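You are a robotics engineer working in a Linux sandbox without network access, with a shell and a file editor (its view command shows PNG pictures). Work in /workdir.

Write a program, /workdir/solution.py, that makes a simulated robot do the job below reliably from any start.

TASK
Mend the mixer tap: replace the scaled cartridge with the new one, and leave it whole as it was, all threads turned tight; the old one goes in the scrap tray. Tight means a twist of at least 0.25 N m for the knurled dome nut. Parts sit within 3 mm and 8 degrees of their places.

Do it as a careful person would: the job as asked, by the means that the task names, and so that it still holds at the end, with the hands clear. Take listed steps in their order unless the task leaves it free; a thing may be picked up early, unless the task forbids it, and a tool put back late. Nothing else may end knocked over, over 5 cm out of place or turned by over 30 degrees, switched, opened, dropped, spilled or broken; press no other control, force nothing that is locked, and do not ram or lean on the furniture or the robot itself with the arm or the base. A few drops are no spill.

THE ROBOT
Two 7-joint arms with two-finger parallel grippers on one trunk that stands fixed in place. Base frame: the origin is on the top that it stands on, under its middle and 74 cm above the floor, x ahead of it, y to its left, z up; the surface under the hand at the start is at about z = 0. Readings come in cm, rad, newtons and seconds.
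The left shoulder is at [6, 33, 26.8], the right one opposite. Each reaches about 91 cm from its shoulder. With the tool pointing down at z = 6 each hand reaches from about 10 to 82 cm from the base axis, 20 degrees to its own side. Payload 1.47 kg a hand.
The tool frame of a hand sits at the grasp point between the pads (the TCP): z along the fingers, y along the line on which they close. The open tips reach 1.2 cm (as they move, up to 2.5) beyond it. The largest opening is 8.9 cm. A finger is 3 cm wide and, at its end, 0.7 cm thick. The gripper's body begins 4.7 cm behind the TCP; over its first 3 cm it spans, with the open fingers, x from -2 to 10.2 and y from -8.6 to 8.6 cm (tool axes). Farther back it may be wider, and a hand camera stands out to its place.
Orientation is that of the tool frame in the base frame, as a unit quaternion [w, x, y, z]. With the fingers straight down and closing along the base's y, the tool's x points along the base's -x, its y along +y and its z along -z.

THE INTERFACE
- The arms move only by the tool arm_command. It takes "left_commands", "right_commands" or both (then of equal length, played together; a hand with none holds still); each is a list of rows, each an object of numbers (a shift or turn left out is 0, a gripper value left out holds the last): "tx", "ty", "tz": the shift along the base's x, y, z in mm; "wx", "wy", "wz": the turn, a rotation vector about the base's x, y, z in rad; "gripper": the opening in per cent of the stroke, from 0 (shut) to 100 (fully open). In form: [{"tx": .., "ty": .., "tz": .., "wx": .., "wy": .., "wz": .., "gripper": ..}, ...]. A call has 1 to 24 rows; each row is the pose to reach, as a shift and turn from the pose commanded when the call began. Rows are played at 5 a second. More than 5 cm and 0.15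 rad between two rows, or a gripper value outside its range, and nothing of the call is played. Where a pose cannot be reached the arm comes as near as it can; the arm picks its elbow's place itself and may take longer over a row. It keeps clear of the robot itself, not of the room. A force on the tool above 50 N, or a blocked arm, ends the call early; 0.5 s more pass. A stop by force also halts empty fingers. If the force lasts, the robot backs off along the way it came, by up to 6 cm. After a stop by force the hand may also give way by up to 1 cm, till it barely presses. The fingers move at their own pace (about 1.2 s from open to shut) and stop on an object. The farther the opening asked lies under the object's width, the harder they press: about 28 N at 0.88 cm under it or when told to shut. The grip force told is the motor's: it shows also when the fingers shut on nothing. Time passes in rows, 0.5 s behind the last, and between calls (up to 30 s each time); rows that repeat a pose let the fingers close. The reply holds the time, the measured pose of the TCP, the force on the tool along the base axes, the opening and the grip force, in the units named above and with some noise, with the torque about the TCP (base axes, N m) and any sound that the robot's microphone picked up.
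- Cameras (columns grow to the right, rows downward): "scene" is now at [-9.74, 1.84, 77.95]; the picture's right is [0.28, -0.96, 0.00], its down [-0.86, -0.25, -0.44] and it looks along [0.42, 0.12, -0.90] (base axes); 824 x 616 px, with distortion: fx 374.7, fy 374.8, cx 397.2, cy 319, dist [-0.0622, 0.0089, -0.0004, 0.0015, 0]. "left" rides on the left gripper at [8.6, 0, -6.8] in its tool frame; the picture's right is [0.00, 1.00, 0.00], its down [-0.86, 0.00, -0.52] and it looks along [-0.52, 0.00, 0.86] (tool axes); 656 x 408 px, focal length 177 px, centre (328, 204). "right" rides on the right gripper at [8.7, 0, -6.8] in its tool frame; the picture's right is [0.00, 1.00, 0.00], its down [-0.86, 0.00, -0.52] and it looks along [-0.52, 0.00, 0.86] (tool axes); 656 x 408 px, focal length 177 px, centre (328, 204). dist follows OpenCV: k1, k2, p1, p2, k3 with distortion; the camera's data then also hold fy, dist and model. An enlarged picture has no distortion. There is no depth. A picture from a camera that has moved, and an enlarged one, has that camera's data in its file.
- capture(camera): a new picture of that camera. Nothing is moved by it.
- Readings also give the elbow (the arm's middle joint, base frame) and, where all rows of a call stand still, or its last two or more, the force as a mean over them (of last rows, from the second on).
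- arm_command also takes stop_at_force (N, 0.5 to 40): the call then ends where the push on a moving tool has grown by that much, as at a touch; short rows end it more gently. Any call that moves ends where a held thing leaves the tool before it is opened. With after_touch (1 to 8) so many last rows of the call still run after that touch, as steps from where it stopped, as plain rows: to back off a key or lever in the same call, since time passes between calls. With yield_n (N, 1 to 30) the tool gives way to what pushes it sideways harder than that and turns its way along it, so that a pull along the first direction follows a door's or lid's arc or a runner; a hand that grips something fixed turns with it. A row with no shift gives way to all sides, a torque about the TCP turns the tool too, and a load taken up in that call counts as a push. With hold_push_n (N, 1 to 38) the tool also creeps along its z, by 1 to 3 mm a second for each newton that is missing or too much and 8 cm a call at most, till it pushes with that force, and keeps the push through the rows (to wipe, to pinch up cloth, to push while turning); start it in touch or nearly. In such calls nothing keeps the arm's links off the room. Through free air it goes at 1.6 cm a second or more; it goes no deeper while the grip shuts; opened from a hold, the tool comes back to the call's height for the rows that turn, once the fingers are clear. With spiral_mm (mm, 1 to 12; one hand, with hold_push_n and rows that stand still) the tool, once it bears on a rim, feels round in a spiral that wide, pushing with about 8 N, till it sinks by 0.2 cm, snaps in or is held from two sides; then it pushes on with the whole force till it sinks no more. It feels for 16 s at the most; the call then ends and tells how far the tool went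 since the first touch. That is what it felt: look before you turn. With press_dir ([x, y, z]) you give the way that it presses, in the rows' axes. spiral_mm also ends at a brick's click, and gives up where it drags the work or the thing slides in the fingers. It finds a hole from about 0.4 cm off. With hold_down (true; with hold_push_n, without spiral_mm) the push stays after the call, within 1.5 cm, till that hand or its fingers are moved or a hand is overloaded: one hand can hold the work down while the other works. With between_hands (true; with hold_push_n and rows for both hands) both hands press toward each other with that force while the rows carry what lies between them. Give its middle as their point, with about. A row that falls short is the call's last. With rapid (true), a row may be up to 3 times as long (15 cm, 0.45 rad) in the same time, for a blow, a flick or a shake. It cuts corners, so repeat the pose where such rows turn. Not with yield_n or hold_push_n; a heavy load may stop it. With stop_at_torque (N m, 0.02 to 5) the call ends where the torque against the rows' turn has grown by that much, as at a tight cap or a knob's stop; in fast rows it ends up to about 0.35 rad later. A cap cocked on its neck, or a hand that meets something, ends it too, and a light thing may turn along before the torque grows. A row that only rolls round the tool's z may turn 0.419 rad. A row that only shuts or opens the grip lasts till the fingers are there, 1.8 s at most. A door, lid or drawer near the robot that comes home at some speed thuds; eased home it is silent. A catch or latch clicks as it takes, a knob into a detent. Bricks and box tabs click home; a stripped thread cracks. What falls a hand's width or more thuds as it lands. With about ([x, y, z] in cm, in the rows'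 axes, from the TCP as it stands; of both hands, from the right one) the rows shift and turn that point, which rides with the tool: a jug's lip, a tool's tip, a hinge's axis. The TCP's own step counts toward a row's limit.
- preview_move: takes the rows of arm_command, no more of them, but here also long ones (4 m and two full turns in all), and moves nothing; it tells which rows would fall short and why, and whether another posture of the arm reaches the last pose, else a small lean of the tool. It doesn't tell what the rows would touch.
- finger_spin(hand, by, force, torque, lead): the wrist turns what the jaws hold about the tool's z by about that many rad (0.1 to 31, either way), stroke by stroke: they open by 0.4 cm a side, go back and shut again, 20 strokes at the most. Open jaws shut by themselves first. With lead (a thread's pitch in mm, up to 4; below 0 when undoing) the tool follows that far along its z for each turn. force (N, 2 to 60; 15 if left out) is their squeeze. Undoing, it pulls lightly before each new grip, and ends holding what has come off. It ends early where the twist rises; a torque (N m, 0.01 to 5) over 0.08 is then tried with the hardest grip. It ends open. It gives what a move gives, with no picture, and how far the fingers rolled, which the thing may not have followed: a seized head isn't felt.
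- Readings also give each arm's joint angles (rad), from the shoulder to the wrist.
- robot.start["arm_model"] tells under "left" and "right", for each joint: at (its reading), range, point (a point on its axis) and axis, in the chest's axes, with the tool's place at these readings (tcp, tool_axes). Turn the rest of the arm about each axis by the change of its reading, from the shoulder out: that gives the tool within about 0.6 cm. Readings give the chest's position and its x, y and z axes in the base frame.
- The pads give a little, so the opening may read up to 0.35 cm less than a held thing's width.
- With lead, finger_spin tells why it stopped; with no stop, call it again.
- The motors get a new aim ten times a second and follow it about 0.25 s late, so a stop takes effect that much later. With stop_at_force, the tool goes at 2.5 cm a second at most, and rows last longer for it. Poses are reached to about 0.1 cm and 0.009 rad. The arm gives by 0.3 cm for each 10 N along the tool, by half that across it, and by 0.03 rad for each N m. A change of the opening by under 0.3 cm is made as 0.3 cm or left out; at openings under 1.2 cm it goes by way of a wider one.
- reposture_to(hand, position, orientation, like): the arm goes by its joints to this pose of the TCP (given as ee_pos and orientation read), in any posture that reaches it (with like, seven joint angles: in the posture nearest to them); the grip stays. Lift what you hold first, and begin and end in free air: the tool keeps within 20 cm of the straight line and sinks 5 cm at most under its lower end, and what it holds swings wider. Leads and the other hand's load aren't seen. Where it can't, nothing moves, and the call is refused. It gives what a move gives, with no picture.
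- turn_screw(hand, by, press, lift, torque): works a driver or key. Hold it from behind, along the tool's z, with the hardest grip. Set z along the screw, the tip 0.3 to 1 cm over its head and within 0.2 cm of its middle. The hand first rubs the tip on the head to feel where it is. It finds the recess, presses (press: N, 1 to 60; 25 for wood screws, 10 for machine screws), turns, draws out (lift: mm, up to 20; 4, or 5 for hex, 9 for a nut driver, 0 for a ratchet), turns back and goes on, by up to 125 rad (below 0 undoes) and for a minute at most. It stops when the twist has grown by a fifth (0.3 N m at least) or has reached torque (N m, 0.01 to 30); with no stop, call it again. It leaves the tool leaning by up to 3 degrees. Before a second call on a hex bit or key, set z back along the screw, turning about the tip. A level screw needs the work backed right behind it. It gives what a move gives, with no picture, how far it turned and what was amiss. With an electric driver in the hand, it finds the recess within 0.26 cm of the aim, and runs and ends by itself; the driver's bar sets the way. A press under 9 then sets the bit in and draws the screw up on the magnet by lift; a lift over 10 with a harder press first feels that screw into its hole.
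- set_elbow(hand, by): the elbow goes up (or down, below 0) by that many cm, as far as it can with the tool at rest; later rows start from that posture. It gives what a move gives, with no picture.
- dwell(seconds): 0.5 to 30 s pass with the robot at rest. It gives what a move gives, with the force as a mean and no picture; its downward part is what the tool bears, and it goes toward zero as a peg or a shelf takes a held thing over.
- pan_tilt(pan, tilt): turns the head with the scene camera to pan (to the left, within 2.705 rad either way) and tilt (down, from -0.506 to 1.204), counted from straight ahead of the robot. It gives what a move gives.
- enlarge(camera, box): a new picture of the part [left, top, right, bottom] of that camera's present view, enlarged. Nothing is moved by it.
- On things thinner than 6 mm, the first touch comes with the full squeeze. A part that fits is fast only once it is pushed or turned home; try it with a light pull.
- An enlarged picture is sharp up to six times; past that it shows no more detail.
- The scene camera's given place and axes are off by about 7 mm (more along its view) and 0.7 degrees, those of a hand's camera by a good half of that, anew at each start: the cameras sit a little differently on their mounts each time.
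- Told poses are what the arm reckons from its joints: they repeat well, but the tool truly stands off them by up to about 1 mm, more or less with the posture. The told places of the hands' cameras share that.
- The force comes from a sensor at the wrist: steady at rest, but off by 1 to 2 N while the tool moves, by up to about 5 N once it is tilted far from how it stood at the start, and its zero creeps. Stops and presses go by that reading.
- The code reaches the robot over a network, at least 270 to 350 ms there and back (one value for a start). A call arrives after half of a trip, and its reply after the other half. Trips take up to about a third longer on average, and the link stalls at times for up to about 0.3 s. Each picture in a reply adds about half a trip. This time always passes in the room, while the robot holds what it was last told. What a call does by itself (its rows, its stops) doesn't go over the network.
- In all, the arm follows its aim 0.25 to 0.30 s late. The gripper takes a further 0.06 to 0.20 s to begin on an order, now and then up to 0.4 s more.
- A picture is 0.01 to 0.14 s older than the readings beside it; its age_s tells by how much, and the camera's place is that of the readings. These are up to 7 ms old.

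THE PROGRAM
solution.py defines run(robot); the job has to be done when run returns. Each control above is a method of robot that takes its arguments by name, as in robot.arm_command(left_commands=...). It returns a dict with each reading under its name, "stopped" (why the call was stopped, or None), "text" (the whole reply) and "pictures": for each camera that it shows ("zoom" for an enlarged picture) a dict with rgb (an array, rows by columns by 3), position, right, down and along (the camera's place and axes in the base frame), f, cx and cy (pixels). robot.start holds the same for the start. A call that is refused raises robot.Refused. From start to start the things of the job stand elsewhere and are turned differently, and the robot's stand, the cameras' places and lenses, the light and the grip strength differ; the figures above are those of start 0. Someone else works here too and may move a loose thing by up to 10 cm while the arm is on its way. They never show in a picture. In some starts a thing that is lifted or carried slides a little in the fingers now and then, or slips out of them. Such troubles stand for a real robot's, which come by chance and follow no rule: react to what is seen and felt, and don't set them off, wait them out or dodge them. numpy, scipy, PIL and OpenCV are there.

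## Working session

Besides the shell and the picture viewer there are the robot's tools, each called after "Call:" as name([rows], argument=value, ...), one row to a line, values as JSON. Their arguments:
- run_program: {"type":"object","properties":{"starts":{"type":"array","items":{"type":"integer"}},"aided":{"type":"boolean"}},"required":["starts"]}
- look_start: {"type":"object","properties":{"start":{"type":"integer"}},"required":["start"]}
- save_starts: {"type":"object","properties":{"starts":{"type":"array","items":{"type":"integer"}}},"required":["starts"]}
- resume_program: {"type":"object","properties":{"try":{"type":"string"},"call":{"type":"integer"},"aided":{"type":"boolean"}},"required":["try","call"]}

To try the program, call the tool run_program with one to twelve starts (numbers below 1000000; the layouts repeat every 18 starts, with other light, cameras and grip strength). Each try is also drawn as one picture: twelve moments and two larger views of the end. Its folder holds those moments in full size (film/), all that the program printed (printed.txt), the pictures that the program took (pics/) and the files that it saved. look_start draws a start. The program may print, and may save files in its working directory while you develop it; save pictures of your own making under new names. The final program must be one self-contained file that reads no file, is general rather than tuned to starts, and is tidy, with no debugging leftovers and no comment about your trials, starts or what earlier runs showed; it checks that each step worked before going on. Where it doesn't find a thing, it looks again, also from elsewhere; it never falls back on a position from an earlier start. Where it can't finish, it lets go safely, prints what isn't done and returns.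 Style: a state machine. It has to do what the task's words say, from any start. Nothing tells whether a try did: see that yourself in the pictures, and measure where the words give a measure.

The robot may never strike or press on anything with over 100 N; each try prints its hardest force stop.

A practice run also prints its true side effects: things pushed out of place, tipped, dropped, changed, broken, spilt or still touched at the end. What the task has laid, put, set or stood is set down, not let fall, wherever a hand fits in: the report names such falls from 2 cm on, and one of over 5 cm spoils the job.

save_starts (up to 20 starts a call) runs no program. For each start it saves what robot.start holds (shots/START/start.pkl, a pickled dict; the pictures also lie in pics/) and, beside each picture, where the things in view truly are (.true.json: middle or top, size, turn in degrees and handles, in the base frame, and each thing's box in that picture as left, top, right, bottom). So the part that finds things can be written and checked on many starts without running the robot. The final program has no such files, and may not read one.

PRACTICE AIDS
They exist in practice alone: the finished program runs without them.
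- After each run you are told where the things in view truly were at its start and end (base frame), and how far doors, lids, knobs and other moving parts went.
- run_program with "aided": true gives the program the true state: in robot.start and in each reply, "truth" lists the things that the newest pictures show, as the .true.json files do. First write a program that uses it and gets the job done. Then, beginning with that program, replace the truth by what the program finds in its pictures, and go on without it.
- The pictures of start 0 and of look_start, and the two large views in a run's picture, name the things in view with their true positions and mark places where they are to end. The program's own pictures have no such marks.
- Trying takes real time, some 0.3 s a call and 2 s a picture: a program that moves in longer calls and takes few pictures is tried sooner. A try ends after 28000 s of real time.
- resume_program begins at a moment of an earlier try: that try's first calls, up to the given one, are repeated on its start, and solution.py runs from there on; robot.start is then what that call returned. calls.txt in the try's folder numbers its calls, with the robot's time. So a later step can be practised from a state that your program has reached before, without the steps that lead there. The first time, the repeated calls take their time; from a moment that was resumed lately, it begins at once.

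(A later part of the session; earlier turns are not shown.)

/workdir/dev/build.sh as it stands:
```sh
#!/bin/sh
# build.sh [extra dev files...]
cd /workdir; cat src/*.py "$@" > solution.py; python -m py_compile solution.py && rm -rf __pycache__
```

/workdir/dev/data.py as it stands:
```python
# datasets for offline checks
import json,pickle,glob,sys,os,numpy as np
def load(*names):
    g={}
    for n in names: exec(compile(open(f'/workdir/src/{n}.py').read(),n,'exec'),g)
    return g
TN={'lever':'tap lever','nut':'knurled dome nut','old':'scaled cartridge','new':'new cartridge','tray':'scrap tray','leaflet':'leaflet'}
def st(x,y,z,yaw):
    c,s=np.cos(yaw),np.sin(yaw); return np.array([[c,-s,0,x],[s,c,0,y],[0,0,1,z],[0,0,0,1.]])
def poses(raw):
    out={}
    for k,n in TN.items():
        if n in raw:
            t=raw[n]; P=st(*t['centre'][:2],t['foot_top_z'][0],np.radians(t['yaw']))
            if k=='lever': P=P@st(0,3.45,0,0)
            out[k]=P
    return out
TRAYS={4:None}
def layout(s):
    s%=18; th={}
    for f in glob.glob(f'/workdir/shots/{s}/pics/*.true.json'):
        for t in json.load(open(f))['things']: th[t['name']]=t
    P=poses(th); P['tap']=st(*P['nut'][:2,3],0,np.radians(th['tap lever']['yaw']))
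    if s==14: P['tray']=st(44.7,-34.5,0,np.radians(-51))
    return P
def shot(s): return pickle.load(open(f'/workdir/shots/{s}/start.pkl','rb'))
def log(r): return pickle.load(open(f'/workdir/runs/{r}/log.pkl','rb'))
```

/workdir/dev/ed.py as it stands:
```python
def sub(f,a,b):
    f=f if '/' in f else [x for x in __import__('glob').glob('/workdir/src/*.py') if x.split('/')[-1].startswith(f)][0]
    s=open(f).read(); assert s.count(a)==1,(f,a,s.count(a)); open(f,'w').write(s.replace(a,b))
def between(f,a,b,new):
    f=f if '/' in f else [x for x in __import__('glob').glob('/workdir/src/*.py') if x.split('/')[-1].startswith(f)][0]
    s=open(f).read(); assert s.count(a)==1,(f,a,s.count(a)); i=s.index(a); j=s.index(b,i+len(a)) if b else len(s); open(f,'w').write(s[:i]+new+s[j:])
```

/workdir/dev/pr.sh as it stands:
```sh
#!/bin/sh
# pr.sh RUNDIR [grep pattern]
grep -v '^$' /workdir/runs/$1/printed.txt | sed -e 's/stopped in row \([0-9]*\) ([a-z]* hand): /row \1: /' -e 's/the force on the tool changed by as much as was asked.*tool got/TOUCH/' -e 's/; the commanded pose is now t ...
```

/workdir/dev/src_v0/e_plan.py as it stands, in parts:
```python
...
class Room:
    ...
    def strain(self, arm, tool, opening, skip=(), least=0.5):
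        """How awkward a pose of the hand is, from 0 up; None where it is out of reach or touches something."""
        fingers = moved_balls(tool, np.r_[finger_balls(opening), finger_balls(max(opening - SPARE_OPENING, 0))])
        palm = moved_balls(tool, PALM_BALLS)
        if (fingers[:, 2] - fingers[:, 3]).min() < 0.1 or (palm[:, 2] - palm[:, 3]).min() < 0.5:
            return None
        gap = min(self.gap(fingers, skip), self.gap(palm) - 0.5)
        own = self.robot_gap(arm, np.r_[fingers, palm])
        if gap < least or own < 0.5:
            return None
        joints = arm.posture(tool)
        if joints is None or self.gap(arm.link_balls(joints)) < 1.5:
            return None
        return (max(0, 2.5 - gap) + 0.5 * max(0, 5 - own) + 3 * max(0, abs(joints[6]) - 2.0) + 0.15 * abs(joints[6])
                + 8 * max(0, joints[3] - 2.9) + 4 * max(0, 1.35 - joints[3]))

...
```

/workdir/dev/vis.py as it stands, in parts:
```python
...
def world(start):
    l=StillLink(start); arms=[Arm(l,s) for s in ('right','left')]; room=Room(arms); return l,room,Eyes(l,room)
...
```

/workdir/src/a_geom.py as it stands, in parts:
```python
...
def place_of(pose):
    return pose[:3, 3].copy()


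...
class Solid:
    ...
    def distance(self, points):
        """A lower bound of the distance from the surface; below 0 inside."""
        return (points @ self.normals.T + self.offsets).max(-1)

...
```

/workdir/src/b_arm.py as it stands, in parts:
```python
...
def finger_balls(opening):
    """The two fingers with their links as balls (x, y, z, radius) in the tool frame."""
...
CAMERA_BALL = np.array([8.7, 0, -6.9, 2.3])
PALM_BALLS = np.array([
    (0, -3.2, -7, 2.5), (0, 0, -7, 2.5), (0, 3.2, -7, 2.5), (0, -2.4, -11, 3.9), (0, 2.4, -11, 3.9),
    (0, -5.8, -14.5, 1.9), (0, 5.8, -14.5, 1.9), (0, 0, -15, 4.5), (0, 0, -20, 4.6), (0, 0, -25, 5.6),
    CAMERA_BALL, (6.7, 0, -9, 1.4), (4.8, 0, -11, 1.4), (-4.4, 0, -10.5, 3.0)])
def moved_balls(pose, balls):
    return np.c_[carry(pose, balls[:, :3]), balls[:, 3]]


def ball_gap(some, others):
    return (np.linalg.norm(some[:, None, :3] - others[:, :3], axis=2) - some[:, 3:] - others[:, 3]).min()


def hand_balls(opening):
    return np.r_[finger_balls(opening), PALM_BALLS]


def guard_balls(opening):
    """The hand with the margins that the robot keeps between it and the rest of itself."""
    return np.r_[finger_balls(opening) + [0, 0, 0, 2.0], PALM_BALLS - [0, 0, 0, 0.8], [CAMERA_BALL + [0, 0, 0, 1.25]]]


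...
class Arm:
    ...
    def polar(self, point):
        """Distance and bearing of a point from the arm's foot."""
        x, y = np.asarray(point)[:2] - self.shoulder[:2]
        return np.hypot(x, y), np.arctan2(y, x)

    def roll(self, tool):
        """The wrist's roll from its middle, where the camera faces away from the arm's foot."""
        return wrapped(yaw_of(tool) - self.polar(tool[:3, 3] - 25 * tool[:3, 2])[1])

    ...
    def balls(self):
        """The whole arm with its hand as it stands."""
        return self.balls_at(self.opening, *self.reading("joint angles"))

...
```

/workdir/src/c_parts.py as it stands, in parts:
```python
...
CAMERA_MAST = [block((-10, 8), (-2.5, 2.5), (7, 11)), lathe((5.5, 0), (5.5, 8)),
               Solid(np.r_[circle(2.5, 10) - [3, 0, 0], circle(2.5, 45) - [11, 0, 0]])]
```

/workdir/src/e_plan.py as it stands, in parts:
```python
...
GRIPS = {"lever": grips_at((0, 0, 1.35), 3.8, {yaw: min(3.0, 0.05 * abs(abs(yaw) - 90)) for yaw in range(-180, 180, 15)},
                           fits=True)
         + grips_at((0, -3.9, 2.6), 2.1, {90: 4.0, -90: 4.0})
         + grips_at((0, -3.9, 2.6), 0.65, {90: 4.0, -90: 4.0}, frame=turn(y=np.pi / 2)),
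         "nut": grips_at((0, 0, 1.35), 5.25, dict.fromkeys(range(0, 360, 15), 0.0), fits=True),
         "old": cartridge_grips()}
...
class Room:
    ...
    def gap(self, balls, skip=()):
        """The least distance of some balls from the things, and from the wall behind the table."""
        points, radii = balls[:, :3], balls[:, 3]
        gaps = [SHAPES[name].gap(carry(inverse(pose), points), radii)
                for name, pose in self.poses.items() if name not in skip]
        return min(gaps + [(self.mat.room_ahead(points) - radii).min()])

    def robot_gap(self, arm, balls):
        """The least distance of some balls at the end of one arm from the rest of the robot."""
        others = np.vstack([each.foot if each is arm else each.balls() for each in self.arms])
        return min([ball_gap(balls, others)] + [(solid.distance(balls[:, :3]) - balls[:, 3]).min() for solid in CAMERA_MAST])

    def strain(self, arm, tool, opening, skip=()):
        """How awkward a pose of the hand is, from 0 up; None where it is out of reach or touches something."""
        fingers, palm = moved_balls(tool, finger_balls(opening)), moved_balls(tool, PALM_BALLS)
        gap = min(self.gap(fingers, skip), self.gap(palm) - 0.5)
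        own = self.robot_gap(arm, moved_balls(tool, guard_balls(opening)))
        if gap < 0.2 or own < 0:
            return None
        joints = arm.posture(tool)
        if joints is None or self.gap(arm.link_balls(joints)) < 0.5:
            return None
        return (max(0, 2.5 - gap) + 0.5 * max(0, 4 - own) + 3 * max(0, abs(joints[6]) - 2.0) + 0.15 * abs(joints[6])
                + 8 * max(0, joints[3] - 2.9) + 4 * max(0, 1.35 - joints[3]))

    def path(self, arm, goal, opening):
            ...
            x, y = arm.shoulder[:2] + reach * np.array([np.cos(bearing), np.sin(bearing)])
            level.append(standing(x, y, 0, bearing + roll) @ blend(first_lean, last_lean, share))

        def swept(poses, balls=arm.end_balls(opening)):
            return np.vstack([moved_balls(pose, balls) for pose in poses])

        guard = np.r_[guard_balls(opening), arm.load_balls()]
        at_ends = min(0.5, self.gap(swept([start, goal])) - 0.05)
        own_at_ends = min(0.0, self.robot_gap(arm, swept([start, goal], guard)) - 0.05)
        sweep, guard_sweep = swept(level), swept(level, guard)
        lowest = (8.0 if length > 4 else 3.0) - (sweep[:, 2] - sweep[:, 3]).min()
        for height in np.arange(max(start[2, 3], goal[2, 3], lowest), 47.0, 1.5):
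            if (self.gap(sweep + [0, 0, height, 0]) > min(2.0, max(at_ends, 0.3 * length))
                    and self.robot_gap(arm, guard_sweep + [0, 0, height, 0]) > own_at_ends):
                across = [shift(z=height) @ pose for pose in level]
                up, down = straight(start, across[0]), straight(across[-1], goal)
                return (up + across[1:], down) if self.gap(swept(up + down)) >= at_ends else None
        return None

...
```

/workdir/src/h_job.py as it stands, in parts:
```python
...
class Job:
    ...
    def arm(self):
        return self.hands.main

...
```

```bash
cd /workdir/dev; (timeout 560 python fake.py 0 2 4 6 8 10 12 14 16 > f1.txt & timeout 560 python fake.py 1 3 5 7 9 11 13 15 17 > f2.txt; wait); cat f1.txt f2.txt | cut -c1-330; timeout 100 python fake.py 0 | head -20
```

```text
0 right idle [18.99 55.51 38.  ] [ 0.32 -1.11 -0.6 ] sim 219s cpu 7s {'short': 0, 'shots': 8, 'puts': 7, 'range1 1.4': -1.6, 'range-1 1.4': -1.6} ['The dome nut withstands 0.50 N m.', 'The tap is mended.'] []
2 right idle [24.38 51.39 38.  ] [ 0.58 -1.1  -0.6 ] sim 214s cpu 31s {'short': 0, 'shots': 16, 'puts': 3, 'range1 4.8': -0.0} ['Setback in fitting the new cartridge: the new cartridge lies where no hand can take it.', 'Setback in fitting the new cartridge: the new cartridge lies where no hand can take it.', 'Setback in fitting 
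4 left idle [ 32.   -32.99  38.  ] [ 0.   -0.71  0.  ] sim 252s cpu 6s {'short': 0, 'shots': 8, 'puts': 8, 'range1 4.8': 0.1, 'range-1 4.8': 0.1} ['The dome nut withstands 0.50 N m.', 'The tap is mended.'] []
6 right idle [31.99 33.   38.  ] [-0.   -0.71  0.  ] sim 231s cpu 6s {'short': 0, 'shots': 8, 'puts': 7, 'range1 4.8': -0.5, 'range-1 4.8': -0.5} ['The dome nut withstands 0.50 N m.', 'The tap is mended.'] []
8 left idle [ 31.99 -33.    38.  ] [ 0.   -0.71  0.  ] sim 227s cpu 6s {'short': 0, 'shots': 8, 'puts': 7, 'range1 4.8': 0.1, 'range-1 4.8': 0.1} ['The dome nut withstands 0.50 N m.', 'The tap is mended.'] []
10 right idle [19.   55.52 38.  ] [ 0.31 -1.1  -0.6 ] sim 212s cpu 27s {'short': 0, 'shots': 16, 'puts': 3, 'range1 4.8': 0.0} ['Setback in fitting the new cartridge: the new cartridge lies where no hand can take it.', 'Setback in fitting the new cartridge: the new cartridge lies where no hand can take it.', 'Setback in fitting 
12 right idle [31.13 39.74 38.  ] [ 1.11 -1.11 -0.6 ] sim 224s cpu 16s {'short': 0, 'shots': 8, 'puts': 7, 'range1 4.8': 0.0, 'range-1 4.8': 0.0} ['The dome nut withstands 0.50 N m.', 'The tap is mended.'] []
14 right idle [40.77 23.69 38.  ] [ 0.26 -0.38  0.  ] sim 247s cpu 6s {'short': 0, 'shots': 8, 'puts': 8, 'range1 4.8': 0.1, 'range-1 4.8': 0.1} ['The dome nut withstands 0.50 N m.', 'The tap is mended.'] []
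16 right idle [28.51 46.   38.  ] [ 0.84 -1.11 -0.6 ] sim 223s cpu 7s {'short': 0, 'shots': 8, 'puts': 7, 'range1 4.8': -0.1, 'range-1 4.8': -0.1} ['The dome nut withstands 0.50 N m.', 'The tap is mended.'] []
1 left idle [ 32. -33.  38.] [ 0.   -0.71  0.  ] sim 252s cpu 7s {'short': 0, 'shots': 8, 'puts': 8, 'range1 4.8': 0.1, 'range-1 4.8': 0.1} ['The dome nut withstands 0.50 N m.', 'The tap is mended.'] []
3 right idle [24.39 51.37 38.  ] [ 0.58 -1.11 -0.6 ] sim 229s cpu 6s {'short': 0, 'shots': 8, 'puts': 7, 'range1 4.8': 0.1, 'range-1 4.8': 0.1} ['The dome nut withstands 0.50 N m.', 'The tap is mended.'] []
5 right idle [40.77 23.67 38.  ] [ 0.26 -0.38  0.  ] sim 224s cpu 10s {'short': 0, 'shots': 8, 'puts': 7, 'range1 4.8': -0.0, 'range-1 4.8': -0.0} ['The dome nut withstands 0.50 N m.', 'The tap is mended.'] []
7 left idle [ 40.77 -23.67  38.  ] [ 1.09 -0.49 -0.6 ] sim 225s cpu 6s {'short': 0, 'shots': 8, 'puts': 7, 'range1 4.8': 0.1, 'range-1 4.8': 0.1} ['The dome nut withstands 0.50 N m.', 'The tap is mended.'] []
9 right idle [40.77 23.65 38.  ] [ 0.26 -0.38  0.  ] sim 218s cpu 6s {'short': 0, 'shots': 8, 'puts': 7, 'range1 4.8': -0.1, 'range-1 4.8': -0.1} ['The dome nut withstands 0.50 N m.', 'The tap is mended.'] []
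11 right idle [40.75 23.67 38.  ] [ 0.26 -0.38  0.  ] sim 215s cpu 6s {'short': 0, 'shots': 8, 'puts': 7, 'range1 4.8': -0.1, 'range-1 4.8': -0.1} ['The dome nut withstands 0.50 N m.', 'The tap is mended.'] []
13 right idle [31.11 26.26 38.  ] [ 0.26 -0.71  0.  ] sim 259s cpu 6s {'short': 0, 'shots': 8, 'puts': 8, 'range1 4.8': -0.5, 'range-1 4.8': -0.5} ['The dome nut withstands 0.50 N m.', 'The tap is mended.'] []
15 right idle [24.38 51.38 38.  ] [ 0.58 -1.11 -0.6 ] sim 241s cpu 6s {'short': 4, 'shots': 8, 'puts': 7, 'range1 4.8': 0.1, 'range-1 4.8': 0.1} ['The dome nut withstands 0.50 N m.', 'The tap is mended.'] []
17 left idle [ 19.   -55.52  38.  ] [ 0.32 -1.11 -0.6 ] sim 222s cpu 6s {'short': 0, 'shots': 8, 'puts': 7, 'range1 4.8': -0.7, 'range-1 4.8': -0.7} ['The dome nut withstands 0.50 N m.', 'The tap is mended.'] []
   44 right takes lever at [18.  25.  12.4] tilt 0 lean 0 roll 0.2 w 3.8
   59 puts lever at [30.22  6.4   0.  ] tilt 180 0
   68 right takes nut at [18.  25.   9.6] tilt 0 lean 0 roll -1.6 w 5.25
   91 puts nut at [42.  3.  0.] tilt 180 0
   100 right takes old at [18.  25.   7.7] tilt 0 lean 7 roll -1.3 w 1.0
   116 puts old at [ 18.9 -10.4   0.4] tilt 172 0
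   124 right takes new at [13.  10.1  0. ] tilt 0 lean 0 roll -1.2 w 1.0
   137 puts new at [18.  25.   7.7] tilt 180 0
   146 right takes nut at [42.  3.  0.] tilt 0 lean 0 roll -0.0 w 5.25
   162 puts nut at [18.  25.   9.6] tilt 180 0
   172 right takes nut at [18.  25.   9.6] tilt 0 lean 0 roll -1.6 w 5.25
   180 puts nut at [18.   25.    9.58] tilt 180 0
The dome nut withstands 0.50 N m.
   189 right takes lever at [30.22  6.4   0.  ] tilt 0 lean 0 roll 0.5 w 3.8
   202 puts lever at [18.  25.  12.4] tilt 180 0
The tap is mended.
0 right idle [18.99 55.51 38.  ] [ 0.32 -1.11 -0.6 ] sim 219s cpu 7s {'short': 0, 'shots': 8, 'puts': 7, 'range1 1.4': -1.6, 'range-1 1.4': -1.6} ['The dome nut withstands 0.50 N m.', 'The tap is mended.'] []
```

```bash
cd /workdir/dev; cat > t5.py <<'E'
from vis import *
for n in (2,10,12,13,14):
    l,room,eyes=world(shot(n)); lay=layout(n); R,Lf=room.arms
    P=lay['new']; print(n,place_of(P),R.polar(place_of(P)))
    for g in GRIPS['new']:
        if g.square:
            T=P@g.tool; gb=moved_balls(T,guard_balls(2.8)); fb=moved_balls(T,hand_balls(2.8))
            print('  roll',round(R.roll(T),1),'guard: foot',round(ball_gap(gb,R.foot),1),'mast',[round((s.distance(gb[:,:3])-gb[:,3]).min(),1) for s in CAMERA_MAST],'plain mast',[round((s.distance(fb[:,:3])-fb[:,3]).min(),1) for s in CAMERA_MAST])
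E
python t5.py; cd ..; dev/pr.sh 022_start10 'took|preview';  dev/pr.sh 021_start2 'took|preview'
```

```text
2 [11.   1.2  0. ] (34.55366984851248, 1.4255840958612136)
  roll 2.3 guard: foot 20.8 mast [-2.1, 0.5, 2.1] plain mast [-0.1, 2.5, 3.3]
  roll -0.9 guard: foot 22.5 mast [-2.1, 0.5, 6.1] plain mast [-0.1, 2.5, 6.3]
  roll 0.7 guard: foot 22.9 mast [-3.9, -0.9, 4.3] plain mast [-1.9, 1.1, 6.3]
  roll -2.4 guard: foot 19.6 mast [-3.9, -0.9, 4.3] plain mast [-1.9, 1.1, 6.3]
10 [11.  1.  0.] (34.36568055487916, 1.4247840690836213)
  roll -2.2 guard: foot 21.4 mast [-3.6, -0.9, 4.9] plain mast [-1.6, 1.1, 6.9]
  roll 1.0 guard: foot 22.1 mast [-3.6, -0.9, 4.8] plain mast [-1.6, 1.1, 6.1]
  roll 2.5 guard: foot 18.8 mast [-2.6, -0.6, 4.2] plain mast [-0.6, 1.4, 5.5]
  roll -0.6 guard: foot 23.1 mast [-2.6, -0.6, 5.2] plain mast [-0.6, 1.4, 7.1]
12 [ 27.8 -19.1   0. ] (25.8321601884163, 0.5677089980953519)
  roll 2.0 guard: foot 13.2 mast [9.1, 15.9, 21.8] plain mast [10.4, 17.2, 23.0]
  roll -1.2 guard: foot 13.2 mast [14.0, 21.5, 28.0] plain mast [13.2, 20.7, 27.2]
  roll 0.4 guard: foot 14.1 mast [12.7, 20.6, 25.7] plain mast [13.1, 20.4, 27.7]
  roll -2.7 guard: foot 9.3 mast [12.7, 20.6, 25.7] plain mast [13.1, 20.4, 27.7]
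13 [ 20.2 -29.8   0. ] (14.558300038122582, 0.22231965234948417)
  roll -1.6 guard: foot 1.9 mast [20.8, 24.2, 29.6] plain mast [20.0, 23.4, 29.1]
  roll 1.6 guard: foot 1.9 mast [15.3, 19.0, 24.2] plain mast [16.5, 20.3, 25.4]
  roll -3.1 guard: foot -3.0 mast [19.8, 23.1, 27.7] plain mast [19.7, 23.3, 29.5]
  roll 0.0 guard: foot 2.5 mast [19.8, 23.1, 27.7] plain mast [19.7, 23.3, 29.5]
14 [ 18.5 -40.4   0. ] (14.53128005373236, -0.5351085623609555)
  roll -2.4 guard: foot 1.1 mast [30.4, 31.4, 35.6] plain mast [30.3, 31.4, 36.8]
  roll 0.7 guard: foot 3.1 mast [30.4, 31.4, 35.6] plain mast [30.3, 31.4, 36.8]
  roll 2.3 guard: foot 2.1 mast [25.8, 27.0, 31.6] plain mast [27.1, 28.3, 32.9]
  roll -0.8 guard: foot 2.8 mast [31.4, 32.5, 37.4] plain mast [30.6, 31.7, 36.6]
[50 t84]  right took lever lean 0 roll 0.3 w 3.81 square True
[72 t117]  right took nut lean 0 roll 0.0 w 5.28 square True
[128 t226]  right took old lean 0 roll 0.3 w 0.99 square True
[155 t265]  right took new lean 15 roll 1.2 w 0.99 square False
[176 t295]  right took new lean 0 roll 0.0 w 0.99 square True
[213 t351]  right took nut lean 1 roll 0.2 w 5.24 square True
[234 t382]  right took nut lean 1 roll -0.0 w 5.28 square True
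[255 t412]  right took nut lean 0 roll 0.3 w 5.28 square True
[317 t573]  right took lever lean 0 roll 0.0 w 3.81 square True
[54 t86]  right took lever lean 0 roll 0.2 w 3.81 square True
[75 t117]  right took nut lean 0 roll -0.0 w 5.29 square True
[145 t247]  right took old lean 15 roll 0.2 w 1.0 square False
[167 t279]  right took new lean 0 roll -0.9 w 1.0 square True
[203 t333]  right took nut lean 0 roll -0.1 w 5.29 square True
[222 t361]  right took nut lean 0 roll 0.3 w 5.29 square True
[290 t495]  right took lever lean 0 roll 0.0 w 3.81 square True
```

```bash
cd /workdir/dev; python - <<'E'
from ed import *
between('e','    def robot_gap(self, arm, balls):','    def strain(self','''    def robot_gap(self, arm, balls, guarded=None):
        """The least distance of some balls at the end of one arm from the mast and, if need be larger, from the arms."""
        arms = np.vstack([each.foot if each is arm else each.balls() for each in self.arms])
        gaps = [(solid.distance(balls[:, :3]) - balls[:, 3]).min() for solid in CAMERA_MAST]
        return min(*gaps, ball_gap(balls if guarded is None else guarded, arms))

''')
sub('b','''np.r_[finger_balls(opening) + [0, 0, 0, 2.0], PALM_BALLS - [0, 0, 0, 0.8], [CAMERA_BALL + [0, 0, 0, 1.25]]]''',
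'''np.r_[finger_balls(opening) + [0, 0, 0, 2.8], PALM_BALLS, [CAMERA_BALL + [0, 0, 0, 2.05]]]''')
sub('b','''"""The hand with the margins that the robot keeps between it and the rest of itself."""''','''"""The hand with the further margins that the robot keeps between it and an arm."""''')
sub('e','''        own = self.robot_gap(arm, moved_balls(tool, guard_balls(opening)))
        if gap < 0.2 or own < 0:''','''        own = self.robot_gap(arm, np.r_[fingers, palm], moved_balls(tool, guard_balls(opening)))
        if gap < 0.2 or own < -0.8:''')
sub('e','''0.5 * max(0, 4 - own)''','''0.5 * max(0, 5 - own)''')
sub('e','''self.robot_gap(arm, swept([start, goal], guard)) - 0.05)''','''self.robot_gap(arm, swept([start, goal]), swept([start, goal], guard)) - 0.05)''')
sub('e','''            if (self.gap(sweep + [0, 0, height, 0]) > min(2.0, max(at_ends, 0.3 * length))
                    and self.robot_gap(arm, guard_sweep + [0, 0, height, 0]) > own_at_ends):
''','''            raised = [each + [0, 0, height, 0] for each in (sweep, guard_sweep)]
            if self.gap(raised[0]) > min(2.0, max(at_ends, 0.3 * length)) and self.robot_gap(arm, *raised) > own_at_ends:
''')
E
(timeout 560 python fake.py 0 2 4 6 8 10 12 14 16 > f1.txt & timeout 560 python fake.py 1 3 5 7 9 11 13 15 17 > f2.txt; wait); cat f1.txt f2.txt | cut -c1-230;  python fake.py 0 | head -20; cd ..; dev/build.sh dev/hooks.py
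```

```text
0 right idle [18.99 55.51 38.  ] [ 0.32 -1.11 -0.6 ] sim 220s cpu 9s {'short': 0, 'shots': 8, 'puts': 7, 'range1 1.4': -1.6, 'range-1 1.4': -1.6} ['The dome nut withstands 0.50 N m.', 'The tap is mended.'] []
2 right idle [28.52 46.01 38.  ] [ 0.84 -1.1  -0.6 ] sim 221s cpu 7s {'short': 0, 'shots': 8, 'puts': 7, 'range1 4.8': -0.0, 'range-1 4.8': -0.0} ['The dome nut withstands 0.50 N m.', 'The tap is mended.'] []
4 left idle [ 32.   -32.99  38.  ] [ 0.   -0.71  0.  ] sim 252s cpu 7s {'short': 0, 'shots': 8, 'puts': 8, 'range1 4.8': 0.1, 'range-1 4.8': 0.1} ['The dome nut withstands 0.50 N m.', 'The tap is mended.'] []
6 right idle [31.99 33.   38.  ] [-0.   -0.71  0.  ] sim 231s cpu 6s {'short': 0, 'shots': 8, 'puts': 7, 'range1 4.8': -0.3, 'range-1 4.8': -0.3} ['The dome nut withstands 0.50 N m.', 'The tap is mended.'] []
8 left idle [ 31.99 -33.    38.  ] [ 0.   -0.71  0.  ] sim 227s cpu 5s {'short': 0, 'shots': 8, 'puts': 7, 'range1 4.8': 0.1, 'range-1 4.8': 0.1} ['The dome nut withstands 0.50 N m.', 'The tap is mended.'] []
10 right idle [28.52 46.   38.  ] [ 0.83 -1.1  -0.6 ] sim 221s cpu 6s {'short': 0, 'shots': 8, 'puts': 7, 'range1 4.8': 0.0, 'range-1 4.8': 0.0} ['The dome nut withstands 0.50 N m.', 'The tap is mended.'] []
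12 right idle [31.13 39.74 38.  ] [ 1.11 -1.11 -0.6 ] sim 224s cpu 18s {'short': 0, 'shots': 8, 'puts': 7, 'range1 4.8': 0.0, 'range-1 4.8': 0.0} ['The dome nut withstands 0.50 N m.', 'The tap is mended.'] []
14 right idle [40.77 23.69 38.  ] [ 0.26 -0.38  0.  ] sim 247s cpu 7s {'short': 0, 'shots': 8, 'puts': 8, 'range1 4.8': 0.1, 'range-1 4.8': 0.1} ['The dome nut withstands 0.50 N m.', 'The tap is mended.'] []
16 right idle [28.51 46.   38.  ] [ 0.84 -1.11 -0.6 ] sim 223s cpu 8s {'short': 0, 'shots': 8, 'puts': 7, 'range1 4.8': -0.1, 'range-1 4.8': -0.1} ['The dome nut withstands 0.50 N m.', 'The tap is mended.'] []
1 left idle [ 32. -33.  38.] [ 0.   -0.71  0.  ] sim 253s cpu 7s {'short': 0, 'shots': 8, 'puts': 8, 'range1 4.8': 0.1, 'range-1 4.8': 0.1} ['The dome nut withstands 0.50 N m.', 'The tap is mended.'] []
3 right idle [24.39 51.37 38.  ] [ 0.58 -1.11 -0.6 ] sim 231s cpu 6s {'short': 0, 'shots': 8, 'puts': 7, 'range1 4.8': 0.1, 'range-1 4.8': 0.1} ['The dome nut withstands 0.50 N m.', 'The tap is mended.'] []
5 right idle [40.77 23.67 38.  ] [ 0.26 -0.38  0.  ] sim 223s cpu 10s {'short': 0, 'shots': 8, 'puts': 7, 'range1 4.8': -0.0, 'range-1 4.8': -0.0} ['The dome nut withstands 0.50 N m.', 'The tap is mended.'] []
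7 left idle [ 40.77 -23.67  38.  ] [ 1.09 -0.49 -0.6 ] sim 225s cpu 6s {'short': 0, 'shots': 8, 'puts': 7, 'range1 4.8': 0.1, 'range-1 4.8': 0.1} ['The dome nut withstands 0.50 N m.', 'The tap is mended.'] []
9 right idle [40.77 23.65 38.  ] [ 0.26 -0.38  0.  ] sim 221s cpu 6s {'short': 0, 'shots': 8, 'puts': 7, 'range1 4.8': -0.1, 'range-1 4.8': -0.1} ['The dome nut withstands 0.50 N m.', 'The tap is mended.'] []
11 right idle [40.75 23.67 38.  ] [ 0.26 -0.38  0.  ] sim 215s cpu 6s {'short': 0, 'shots': 8, 'puts': 7, 'range1 4.8': -0.1, 'range-1 4.8': -0.1} ['The dome nut withstands 0.50 N m.', 'The tap is mended.'] []
13 right idle [31.11 26.26 38.  ] [ 0.26 -0.71  0.  ] sim 261s cpu 6s {'short': 0, 'shots': 8, 'puts': 8, 'range1 4.8': -0.3, 'range-1 4.8': -0.3} ['The dome nut withstands 0.50 N m.', 'The tap is mended.'] []
15 right idle [24.38 51.38 38.  ] [ 0.58 -1.11 -0.6 ] sim 242s cpu 7s {'short': 4, 'shots': 8, 'puts': 7, 'range1 4.8': 0.1, 'range-1 4.8': 0.1} ['The dome nut withstands 0.50 N m.', 'The tap is mended.'] []
17 left idle [ 19.   -55.52  38.  ] [ 0.32 -1.11 -0.6 ] sim 221s cpu 6s {'short': 0, 'shots': 8, 'puts': 7, 'range1 4.8': -0.5, 'range-1 4.8': -0.5} ['The dome nut withstands 0.50 N m.', 'The tap is mended.'] []
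   44 right takes lever at [18.  25.  12.4] tilt 0 lean 0 roll 0.2 w 3.8
   58 puts lever at [30.22  6.4   0.  ] tilt 180 0
   67 right takes nut at [18.  25.   9.6] tilt 0 lean 0 roll -1.6 w 5.25
   90 puts nut at [42.  3.  0.] tilt 180 0
   100 right takes old at [18.  25.   7.7] tilt 0 lean 7 roll -1.3 w 1.0
   115 puts old at [ 18.9 -10.4   0.4] tilt 172 0
   123 right takes new at [13.  10.1  0. ] tilt 0 lean 0 roll -1.2 w 1.0
   136 puts new at [18.  25.   7.7] tilt 180 0
   146 right takes nut at [42.  3.  0.] tilt 0 lean 0 roll -0.0 w 5.25
   162 puts nut at [18.  25.   9.6] tilt 180 0
   173 right takes nut at [18.  25.   9.6] tilt 0 lean 0 roll -1.6 w 5.25
   181 puts nut at [18.   25.    9.58] tilt 180 0
The dome nut withstands 0.50 N m.
   189 right takes lever at [30.22  6.4   0.  ] tilt 0 lean 0 roll 0.5 w 3.8
   202 puts lever at [18.  25.  12.4] tilt 180 0
The tap is mended.
0 right idle [18.99 55.51 38.  ] [ 0.32 -1.11 -0.6 ] sim 220s cpu 8s {'short': 0, 'shots': 8, 'puts': 7, 'range1 1.4': -1.6, 'range-1 1.4': -1.6} ['The dome nut withstands 0.50 N m.', 'The tap is mended.'] []
```

Call:
run_program(starts=[0,18,20,28], aided=true)

```text
start 0: the program ran to its end; ended at 823 s after 500 calls; force stops 0; side effects: none; picture: runs/025_start0/film.png
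truly, at the start (base frame, cm): new cartridge middle [13.0, 10.1, 3.3], turned 11.0 degrees; knurled dome nut middle [18.0, 25.0, 10.9], turned 0.0 degrees; tap lever middle [18.0, 21.5, 14.1], turned 0.0 degrees; scrap top [18.9, -10.4, 0.4], turned -65.0 degrees; leaflet middle [39.6, 37.4, 13.3], turned -75.0 degrees; scrap tray middle [18.9, -10.4, 1.5], turned -65.0 degrees
truly, at the end (base frame, cm): new cartridge middle [18.0, 25.0, 11.0], turned 0.0 degrees; knurled dome nut middle [18.0, 25.0, 10.9], turned 84.0 degrees; tap lever middle [18.0, 21.5, 14.1], turned 0.0 degrees; scaled cartridge middle [19.1, -10.4, 3.7], turned 60.0 degrees; scrap top [18.9, -10.4, 0.4], turned -65.0 degrees; scrap tray middle [18.9, -10.4, 1.5], turned -65.0 degrees; leaflet middle [39.6, 37.4, 13.3], turned -75.0 degrees
 the arm would meet the other arm; short by 0.0 cm and 0.105 rad; another posture of the arm reaches the last pos
[475 t782]     arm_command right stopped: stopped in row 9 (right hand): the force on the tool changed by as much as was asked; the commanded pose now lies on the row's line, as far along as the tool got [] p [18.19, 25.04, 17.68] F [-0.2, 1.3, 1.1] w 0.0
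[490 t803]     arm_command right stopped: None ['heard: snap'] p [18.13, 25.0, 17.54] F [-0.7, 1.4, 21.2] w 0.0
[491 t805]   pressed to [18.13 24.99 17.56]
[494 t808]   examine lever right merit 0.80 at [18.1  25.04 12.39] yaw 0 tilt 0 | err [ 0.12  0.13 -0.01] 0deg truetilt 0
[494 t808] == inspect cpu 26
[499 t817]   examine old right merit 0.82 at [ 19.13 -10.28   0.41] yaw 60 tilt 0 | err [ 0.03  0.11 -0.  ] 0deg truetilt 0
[500 t817]   examine tray right merit 0.88 at [ 19.09 -10.34  -0.02] yaw 114 tilt 0 | err [ 0.18  0.06 -0.04] -1deg truetilt 0
[500 t817] == withdraw cpu 27
The tap is mended.
[501 t823] END cpu 27

start 18: the program ran to its end; ended at 892 s after 571 calls; force stops 0; side effects: none; picture: runs/025_start18/film.png
truly, at the start (base frame, cm): new cartridge middle [13.0, 10.1, 3.3], turned 11.0 degrees; knurled dome nut middle [18.0, 25.0, 10.9], turned 0.0 degrees; tap lever middle [18.0, 21.5, 14.1], turned 0.0 degrees; scrap top [18.9, -10.4, 0.4], turned -65.0 degrees; leaflet middle [39.6, 37.4, 13.3], turned -75.0 degrees; scrap tray middle [18.9, -10.4, 1.5], turned -65.0 degrees
truly, at the end (base frame, cm): new cartridge middle [18.0, 25.0, 11.0], turned 0.0 degrees; knurled dome nut middle [18.0, 25.0, 10.9], turned 66.0 degrees; tap lever middle [18.0, 21.5, 14.2], turned 0.0 degrees; scaled cartridge middle [19.1, -10.3, 3.7], turned 60.0 degrees; scrap top [18.9, -10.4, 0.4], turned -65.0 degrees; leaflet middle [39.6, 37.4, 13.3], turned -75.0 degrees; scrap tray middle [18.9, -10.4, 1.5], turned -65.0 degrees
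rm would meet the other arm; short by 2.7 cm and 0.0 rad; 
[568 t876]    preview: right hand would fall short: row 1, 2, 3, 4, 5, 6, 7, 8, 9, 10, 11 (row 1: the arm would meet the other arm; short by 2.7 cm and 0.0 rad; another posture of the arm reach
[569 t876]    preview: right hand would fall short: row 1, 2, 3, 4, 5, 6 (row 1: the arm would meet the other arm; short by 2.7 cm and 0.0 rad; another posture of the arm reaches the last pose)
[570 t876]    preview: right hand would fall short: row 1, 2, 3, 4, 5, 6, 7, 8, 9, 10, 11, 12, 13, 14, 15, 16, 17, 18, 19, 20, 21, 22, 23 (row 1: the arm would meet the other arm; short by 2.7 
[571 t876]    preview: right hand would fall short: row 1, 2, 3, 4, 5, 6, 7, 8, 9, 10, 11, 12, 13, 14, 15, 16, 17, 18, 19, 20, 21, 22, 23, 24 (row 1: the arm would meet the other arm; short by 
Setback in pressing the lever home: the lever is out of reach.
[571 t876] == withdraw cpu 29
Not done: pressing the lever home; the last look
[572 t892] END cpu 29

start 20: the program ran to its end; ended at 633 s after 332 calls; force stops 0; side effects: none; picture: runs/025_start20/film.png
truly, at the start (base frame, cm): new cartridge middle [11.0, 1.2, 3.3], turned 122.0 degrees; knurled dome nut middle [18.0, 15.0, 10.9], turned 0.0 degrees; tap lever middle [18.0, 11.5, 14.1], turned 0.0 degrees; scrap top [18.8, -15.9, 0.4], turned -118.0 degrees; leaflet middle [49.8, 3.4, 13.3], turned -103.0 degrees; scrap tray middle [18.8, -15.9, 1.5], turned -118.0 degrees
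truly, at the end (base frame, cm): new cartridge middle [18.1, 15.0, 11.0], turned 180.0 degrees; knurled dome nut middle [18.0, 15.0, 10.9], turned -58.0 degrees; tap lever middle [18.0, 11.5, 14.1], turned 0.0 degrees; scaled cartridge middle [18.6, -16.3, 3.7], turned -37.0 degrees; scrap top [18.8, -15.9, 0.4], turned -118.0 degrees; scrap tray middle [18.8, -15.9, 1.5], turned -118.0 degrees; leaflet middle [49.8, 3.4, 13.3], turned -103.0 degrees
9 at [18.12 15.12 12.63] yaw -0 tilt 1 | err [0.12 0.18 0.19] -0deg truetilt 1
[299 t574] == latch_lever cpu 25
[304 t585]     arm_command right stopped: stopped in row 10 (right hand): the force on the tool changed by as much as was asked; the commanded pose now lies on the row's line, as far along as the tool got [] p [18.17, 15.01, 17.6] F [-0.3, -0.5, 1.0] w 0.0
[322 t613]     arm_command right stopped: None ['heard: snap'] p [18.14, 14.96, 17.48] F [-0.6, -4.7, 29.5] w 0.0
[323 t615]   pressed to [18.14 14.96 17.5 ]
[326 t618]   examine lever right merit 0.75 at [18.12 15.01 12.46] yaw 0 tilt 0 | err [0.12 0.11 0.06] 0deg truetilt 0
[326 t618] == inspect cpu 25
[331 t626]   examine old right merit 0.82 at [ 18.69 -16.16   0.42] yaw -37 tilt 0 | err [0.11 0.12 0.01] -0deg truetilt 0
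[332 t626]   examine tray right merit 0.96 at [ 19.1  -15.78   0.03] yaw 62 tilt 0 | err [ 0.3   0.11 -0.02] -0deg truetilt 0 BAD
[332 t626] == withdraw cpu 26
The tap is mended.
[333 t632] END cpu 26

start 28: the program ran to its end; ended at 1396 s after 880 calls; force stops 0; side effects: none; picture: runs/025_start28/film.png
truly, at the start (base frame, cm): new cartridge middle [11.0, 1.0, 3.3], turned -133.0 degrees; knurled dome nut middle [18.0, 10.0, 10.9], turned 0.0 degrees; tap lever middle [18.0, 6.5, 14.1], turned 0.0 degrees; scrap top [24.3, -12.0, 0.4], turned -140.0 degrees; leaflet middle [51.4, 10.8, 13.3], turned -100.0 degrees; scrap tray middle [24.3, -12.0, 1.5], turned -140.0 degrees
truly, at the end (base frame, cm): new cartridge middle [8.3, 2.4, 3.3], turned -133.0 degrees; knurled dome nut middle [20.0, 22.9, 1.3], turned 37.0 degrees; tap lever middle [33.9, 12.9, 1.7], turned -31.0 degrees; scaled cartridge middle [24.5, -11.8, 3.7], turned -41.0 degrees; scrap top [24.3, -12.0, 0.4], turned -140.0 degrees; scrap tray middle [24.3, -12.0, 1.5], turned -140.0 degrees; leaflet middle [51.4, 10.8, 13.3], turned -100.0 degrees
8]   examine new scene merit 0.37 at [ 9.48  1.62 -0.  ] yaw 60 tilt 0 | err [ 1.19 -0.76 -0.02] 13deg truetilt 0 BAD
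[848 t1338]   seek new merit 0.70
[854 t1350]   examine new right merit 0.73 at [8.16 2.53 0.02] yaw -134 tilt 0 | err [-0.13  0.12  0.01] -1deg truetilt 0
[860 t1363]   examine new right merit 0.00 at [10.71 -2.56  1.73] yaw -160 tilt 90 | err [ 1.32 -1.9  -0.  ] -27deg truetilt 0 BAD
[863 t1363]   seek new merit 0.00
[874 t1380]   examine new right merit 0.70 at [8.12 2.55 0.01] yaw 45 tilt 0 | err [-0.17  0.14  0.01] -2deg truetilt 0
[874 t1380]   seek new merit 0.70
[880 t1391]   examine new right merit 0.71 at [8.14 2.52 0.02] yaw 46 tilt 0 | err [-0.14  0.11  0.01] -1deg truetilt 0
Setback in fitting the new cartridge: the new cartridge is not where it was seen.
[880 t1391] == withdraw cpu 162
Not done: fitting the new cartridge; setting the dome nut on; tightening the dome nut; setting the lever on; pressing the lever home; the last look
[881 t1396] END cpu 162
```

```bash
cd /workdir; dev/pr.sh 025_start18 | grep -v stroke | awk '/fit_lever/{p=1} p' | head -24 | cut -c1-230; echo; dev/pr.sh 025_start0 | grep -v stroke | awk '/fit_lever/{p=1} p' | head -20 | cut -c1-230
```

```text
[511 t846] == fit_lever cpu 28
[515 t852]   examine lever right merit 0.86 at [35.38  3.62  0.01] yaw -81 tilt 0 | err [ 0.11  0.17 -0.  ] 0deg truetilt 0
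[518 t859]  right took lever lean 0 roll -0.7 w 3.81 square True
[524 t868]   load lever seen True at [18.09 25.12 15.65] yaw 0 tilt 1 | err [ 0.12  0.19 -0.07] 0deg truetilt 0
[527 t873]     right stopped: row 10: TOUCH p [17.96, 25.15, 15.27] F [-0.4, 0.2, 0.6] w 3.81
[527 t873]   lowered lever to [18.04 25.11 12.4 ] left 0.08
Setback in setting the lever on: a move was stopped: out of reach.
[529 t876] == take_stock cpu 28
[529 t876] == fit_lever cpu 28
[529 t876] == latch_lever cpu 28
[530 t876]    preview: right hand would fall short: row 1, 2, 3, 4, 5, 6, 7, 8, 9, 10, 11, 12, 13, 14, 15 (row 1: the arm would meet the other arm; short by 2.7 cm and 0.0 rad; another posture 
[531 t876]    preview: right hand would fall short: row 1, 2, 3, 4, 5, 6, 7, 8, 9, 10, 11, 12, 13, 14, 15, 16, 17, 18, 19 (row 1: the arm would meet the other arm; short by 2.7 cm and 0.0 rad; 
[532 t876]    preview: right hand would fall short: row 1, 2, 3, 4, 5, 6, 7, 8, 9, 10, 11 (row 1: the arm would meet the other arm; short by 2.7 cm and 0.0 rad; another posture of the arm reach
[533 t876]    preview: right hand would fall short: row 1, 2, 3, 4, 5, 6 (row 1: the arm would meet the other arm; short by 2.7 cm and 0.0 rad; another posture of the arm reaches the last pose)
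[534 t876]    preview: right hand would fall short: row 1, 2, 3, 4, 5, 6, 7, 8, 9, 10, 11, 12, 13, 14, 15, 16, 17, 18, 19, 20, 21, 22, 23 (row 1: the arm would meet the other arm; short by 2.7 
[535 t876]    preview: right hand would fall short: row 1, 2, 3, 4, 5, 6, 7, 8, 9, 10, 11, 12, 13, 14, 15, 16, 17, 18, 19, 20, 21, 22, 23, 24 (row 1: the arm would meet the other arm; short by 
Setback in pressing the lever home: the lever is out of reach.
[535 t876] == take_stock cpu 28
[535 t876] == latch_lever cpu 28
[536 t876]    preview: right hand would fall short: row 1, 2, 3, 4, 5, 6, 7, 8, 9, 10, 11, 12, 13, 14, 15 (row 1: the arm would meet the other arm; short by 2.7 cm and 0.0 rad; another posture 
[537 t876]    preview: right hand would fall short: row 1, 2, 3, 4, 5, 6, 7, 8, 9, 10, 11, 12, 13, 14, 15, 16, 17, 18, 19 (row 1: the arm would meet the other arm; short by 2.7 cm and 0.0 rad; 
[538 t876]    preview: right hand would fall short: row 1, 2, 3, 4, 5, 6, 7, 8, 9, 10, 11 (row 1: the arm would meet the other arm; short by 2.7 cm and 0.0 rad; another posture of the arm reach
[539 t876]    preview: right hand would fall short: row 1, 2, 3, 4, 5, 6 (row 1: the arm would meet the other arm; short by 2.7 cm and 0.0 rad; another posture of the arm reaches the last pose)
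[540 t876]    preview: right hand would fall short: row 1, 2, 3, 4, 5, 6, 7, 8, 9, 10, 11, 12, 13, 14, 15, 16, 17, 18, 19, 20, 21, 22, 23 (row 1: the arm would meet the other arm; short by 2.7 

[447 t742] == fit_lever cpu 24
[452 t749]   examine lever right merit 0.91 at [35.44  3.6  -0.02] yaw -81 tilt 0 | err [ 0.18  0.04 -0.03] -1deg truetilt 0
[455 t755]  right took lever lean 0 roll -0.7 w 3.8 square True
[461 t764]   load lever seen True at [18.1  25.11 15.67] yaw -0 tilt 0 | err [-0.01  0.2  -0.03] -0deg truetilt 0
[464 t770]     right stopped: row 10: TOUCH p [18.07, 25.07, 15.25] F [-0.3, 1.4, 0.3] w 3.8
[464 t770]   lowered lever to [18.13 25.04 12.4 ] left 0.10
[467 t773]   examine lever right merit 0.83 at [18.12 25.05 12.5 ] yaw 0 tilt 1 | err [ 0.03  0.12 -0.02] 0deg truetilt 1
[467 t773] == latch_lever cpu 25
[468 t773]    preview: right hand would fall short: row 2, 3, 4, 5, 6, 7, 8, 9, 10, 11 (row 2: the arm would meet the other arm; short by 0.0 cm and 0.122 rad; another posture of the arm reache
[469 t773]    preview: right hand would fall short: row 2, 3, 4, 5, 6, 7, 8, 9, 10, 11, 12, 13, 14, 15 (row 2: the arm would meet the other arm; short by 0.0 cm and 0.122 rad; another posture o
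[470 t773]    preview: right hand would fall short: row 2, 3, 4, 5, 6, 7 (row 2: the arm would meet the other arm; short by 0.0 cm and 0.105 rad; another posture of the arm reaches the last pos
[475 t782]     right stopped: row 9: TOUCH p [18.19, 25.04, 17.68] F [-0.2, 1.3, 1.1] w 0.0
[490 t803]     right stopped: None ['heard: snap'] p [18.13, 25.0, 17.54] F [-0.7, 1.4, 21.2] w 0.0
[491 t805]   pressed to [18.13 24.99 17.56]
[494 t808]   examine lever right merit 0.80 at [18.1  25.04 12.39] yaw 0 tilt 0 | err [ 0.12  0.13 -0.01] 0deg truetilt 0
[494 t808] == inspect cpu 26
[499 t817]   examine old right merit 0.82 at [ 19.13 -10.28   0.41] yaw 60 tilt 0 | err [ 0.03  0.11 -0.  ] 0deg truetilt 0
[500 t817]   examine tray right merit 0.88 at [ 19.09 -10.34  -0.02] yaw 114 tilt 0 | err [ 0.18  0.06 -0.04] -1deg truetilt 0
[500 t817] == withdraw cpu 27
The tap is mended.
```

```bash
cd /workdir; dev/pr.sh 025_start28 | grep -v stroke | awk '/== fit_cartridge/{p=1} p' | head -50 | cut -c1-200; dev/pr.sh 025_start28 'examine new' | head -4
```

```text
[200 t334] == fit_cartridge cpu 24
[205 t341]   examine new right merit 0.71 at [10.98  1.08  0.01] yaw 48 tilt 0 | err [-0.01  0.08  0.01] 1deg truetilt 0
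[210 t348]   examine new right merit 0.66 at [11.    1.12  0.03] yaw 47 tilt 0 | err [0.   0.11 0.03] 0deg truetilt 0
[213 t355]  right took new lean 0 roll -0.6 w 1.0 square True
[214 t357]     right stopped: row 3: the held thing left the tool p [11.06, 1.14, 9.52] F [-0.1, 0.3, 0.1] w 0.0
Setback in fitting the new cartridge: the new cartridge slipped out of the fingers.
[215 t360] == take_stock cpu 25
[219 t360]   examine new right merit 0.50 at [10.81  1.16 -0.  ] yaw 48 tilt 0 | err [-0.08  0.06 -0.01] 1deg truetilt 0
[219 t360]   seek new merit 0.50
[223 t369]   examine new right merit 0.79 at [10.76  1.2   0.02] yaw 47 tilt 0 | err [-0.14  0.09  0.02] -0deg truetilt 0
[223 t369] == fit_cartridge cpu 28
[228 t376]   examine new right merit 0.71 at [10.8   1.17  0.02] yaw 48 tilt 0 | err [-0.09  0.06  0.01] 1deg truetilt 0
[231 t383]  right took new lean 0 roll -0.6 w 1.0 square True
[234 t387]     right stopped: row 6: the held thing left the tool p [11.95, 2.81, 20.64] F [0.0, 0.2, 0.2] w 0.0
Setback in fitting the new cartridge: the new cartridge slipped out of the fingers.
[235 t390] == take_stock cpu 29
[239 t390]   examine new right merit 0.64 at [8.19 2.5  0.02] yaw -131 tilt 0 | err [-0.11  0.1   0.02] 2deg truetilt 0
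[239 t390]   seek new merit 0.64
[245 t400]   examine new right merit 0.72 at [8.2  2.54 0.02] yaw -134 tilt 0 | err [-0.09  0.13  0.01] -1deg truetilt 0
[245 t400] == fit_cartridge cpu 32
[251 t413]   examine new right merit 0.00 at [11.41 -2.5   1.73] yaw -159 tilt 90 | err [ 1.96 -1.87  0.  ] -26deg truetilt 0 BAD
[254 t413]   seek new merit 0.00
[264 t429]   examine new right merit 0.71 at [8.1  2.55 0.01] yaw 45 tilt 0 | err [-0.19  0.14  0.01] -2deg truetilt 0
[264 t429]   seek new merit 0.71
[268 t438]   examine new right merit 0.70 at [8.18 2.57 0.02] yaw 44 tilt 0 | err [-0.11  0.16  0.01] -3deg truetilt 0
[274 t450]   examine new right merit 0.00 at [10.22 -1.63  1.73] yaw 3 tilt 90 | err [ 1.74 -0.79 -0.  ] -44deg truetilt 0 BAD
[277 t450]   seek new merit 0.00
[288 t467]   examine new right merit 0.66 at [8.1  2.55 0.01] yaw -136 tilt 0 | err [-0.19  0.14  0.01] -3deg truetilt 0
[289 t467]   examine new scene merit 0.37 at [ 9.49  1.62 -0.  ] yaw 61 tilt 0 | err [ 1.19 -0.76 -0.02] 14deg truetilt 0 BAD
[289 t467]   seek new merit 0.66
[294 t478]   examine new right merit 0.72 at [8.18 2.52 0.02] yaw -134 tilt 0 | err [-0.11  0.11  0.01] -1deg truetilt 0
[300 t491]   examine new right merit 0.00 at [11.21 -2.48  1.73] yaw -161 tilt 90 | err [ 1.84 -1.81 -0.  ] -28deg truetilt 0 BAD
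[303 t491]   seek new merit 0.00
[313 t506]   examine new right merit 0.70 at [8.11 2.53 0.01] yaw 45 tilt 0 | err [-0.19  0.12  0.01] -2deg truetilt 0
[313 t506]   seek new merit 0.70
[319 t517]   examine new right merit 0.72 at [8.17 2.52 0.02] yaw 46 tilt 0 | err [-0.12  0.12  0.01] -1deg truetilt 0
[325 t530]   examine new right merit 0.00 at [11.26 -2.51  1.73] yaw 20 tilt 90 | err [ 1.86 -1.85 -0.  ] -27deg truetilt 0 BAD
[328 t530]   seek new merit 0.00
[338 t546]   examine new right merit 0.68 at [8.1  2.54 0.01] yaw 44 tilt 0 | err [-0.19  0.13  0.  ] -3deg truetilt 0
[339 t546]   examine new scene merit 0.37 at [ 9.49  1.62 -0.  ] yaw 60 tilt 0 | err [ 1.2  -0.76 -0.02] 13deg truetilt 0 BAD
[339 t546]   seek new merit 0.68
[345 t558]   examine new right merit 0.72 at [8.17 2.52 0.02] yaw 46 tilt 0 | err [-0.12  0.1   0.01] -1deg truetilt 0
[351 t570]   examine new right merit 0.00 at [11.24 -2.36  1.73] yaw 20 tilt 90 | err [ 1.84 -1.71 -0.  ] -27deg truetilt 0 BAD
[354 t570]   seek new merit 0.00
[365 t587]   examine new right merit 0.69 at [8.12 2.54 0.02] yaw -134 tilt 0 | err [-0.17  0.12  0.01] -1deg truetilt 0
[366 t587]   examine new scene merit 0.37 at [ 9.48  1.61 -0.  ] yaw 60 tilt 0 | err [ 1.19 -0.76 -0.02] 13deg truetilt 0 BAD
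[366 t587]   seek new merit 0.69
[371 t598]   examine new right merit 0.71 at [8.18 2.54 0.02] yaw -134 tilt 0 | err [-0.12  0.13  0.01] -1deg truetilt 0
Setback in fitting the new cartridge: the new cartridge is not where it was seen.
[371 t598] == take_stock cpu 58
[5 t0]   examine new scene merit 0.56 at [12.11 -0.21 -0.01] yaw 59 tilt 0 | err [ 1.11 -1.19 -0.02] 12deg truetilt 0 BAD
[6 t0]   examine new left merit 0.39 at [10.05  1.34 -0.  ] yaw 120 tilt 0 | err [-0.92  0.34 -0.01] 73deg truetilt 0 BAD
[16 t24]   examine new scene merit 0.57 at [11.24 -0.81 -0.01] yaw 46 tilt 0 | err [ 0.24 -1.8  -0.02] -1deg truetilt 0 BAD
[17 t24]   examine new right merit 0.15 at [10.06  1.82  0.02] yaw 104 tilt 0 | err [-0.94  0.82  0.02] 57deg truetilt 0 BAD
```

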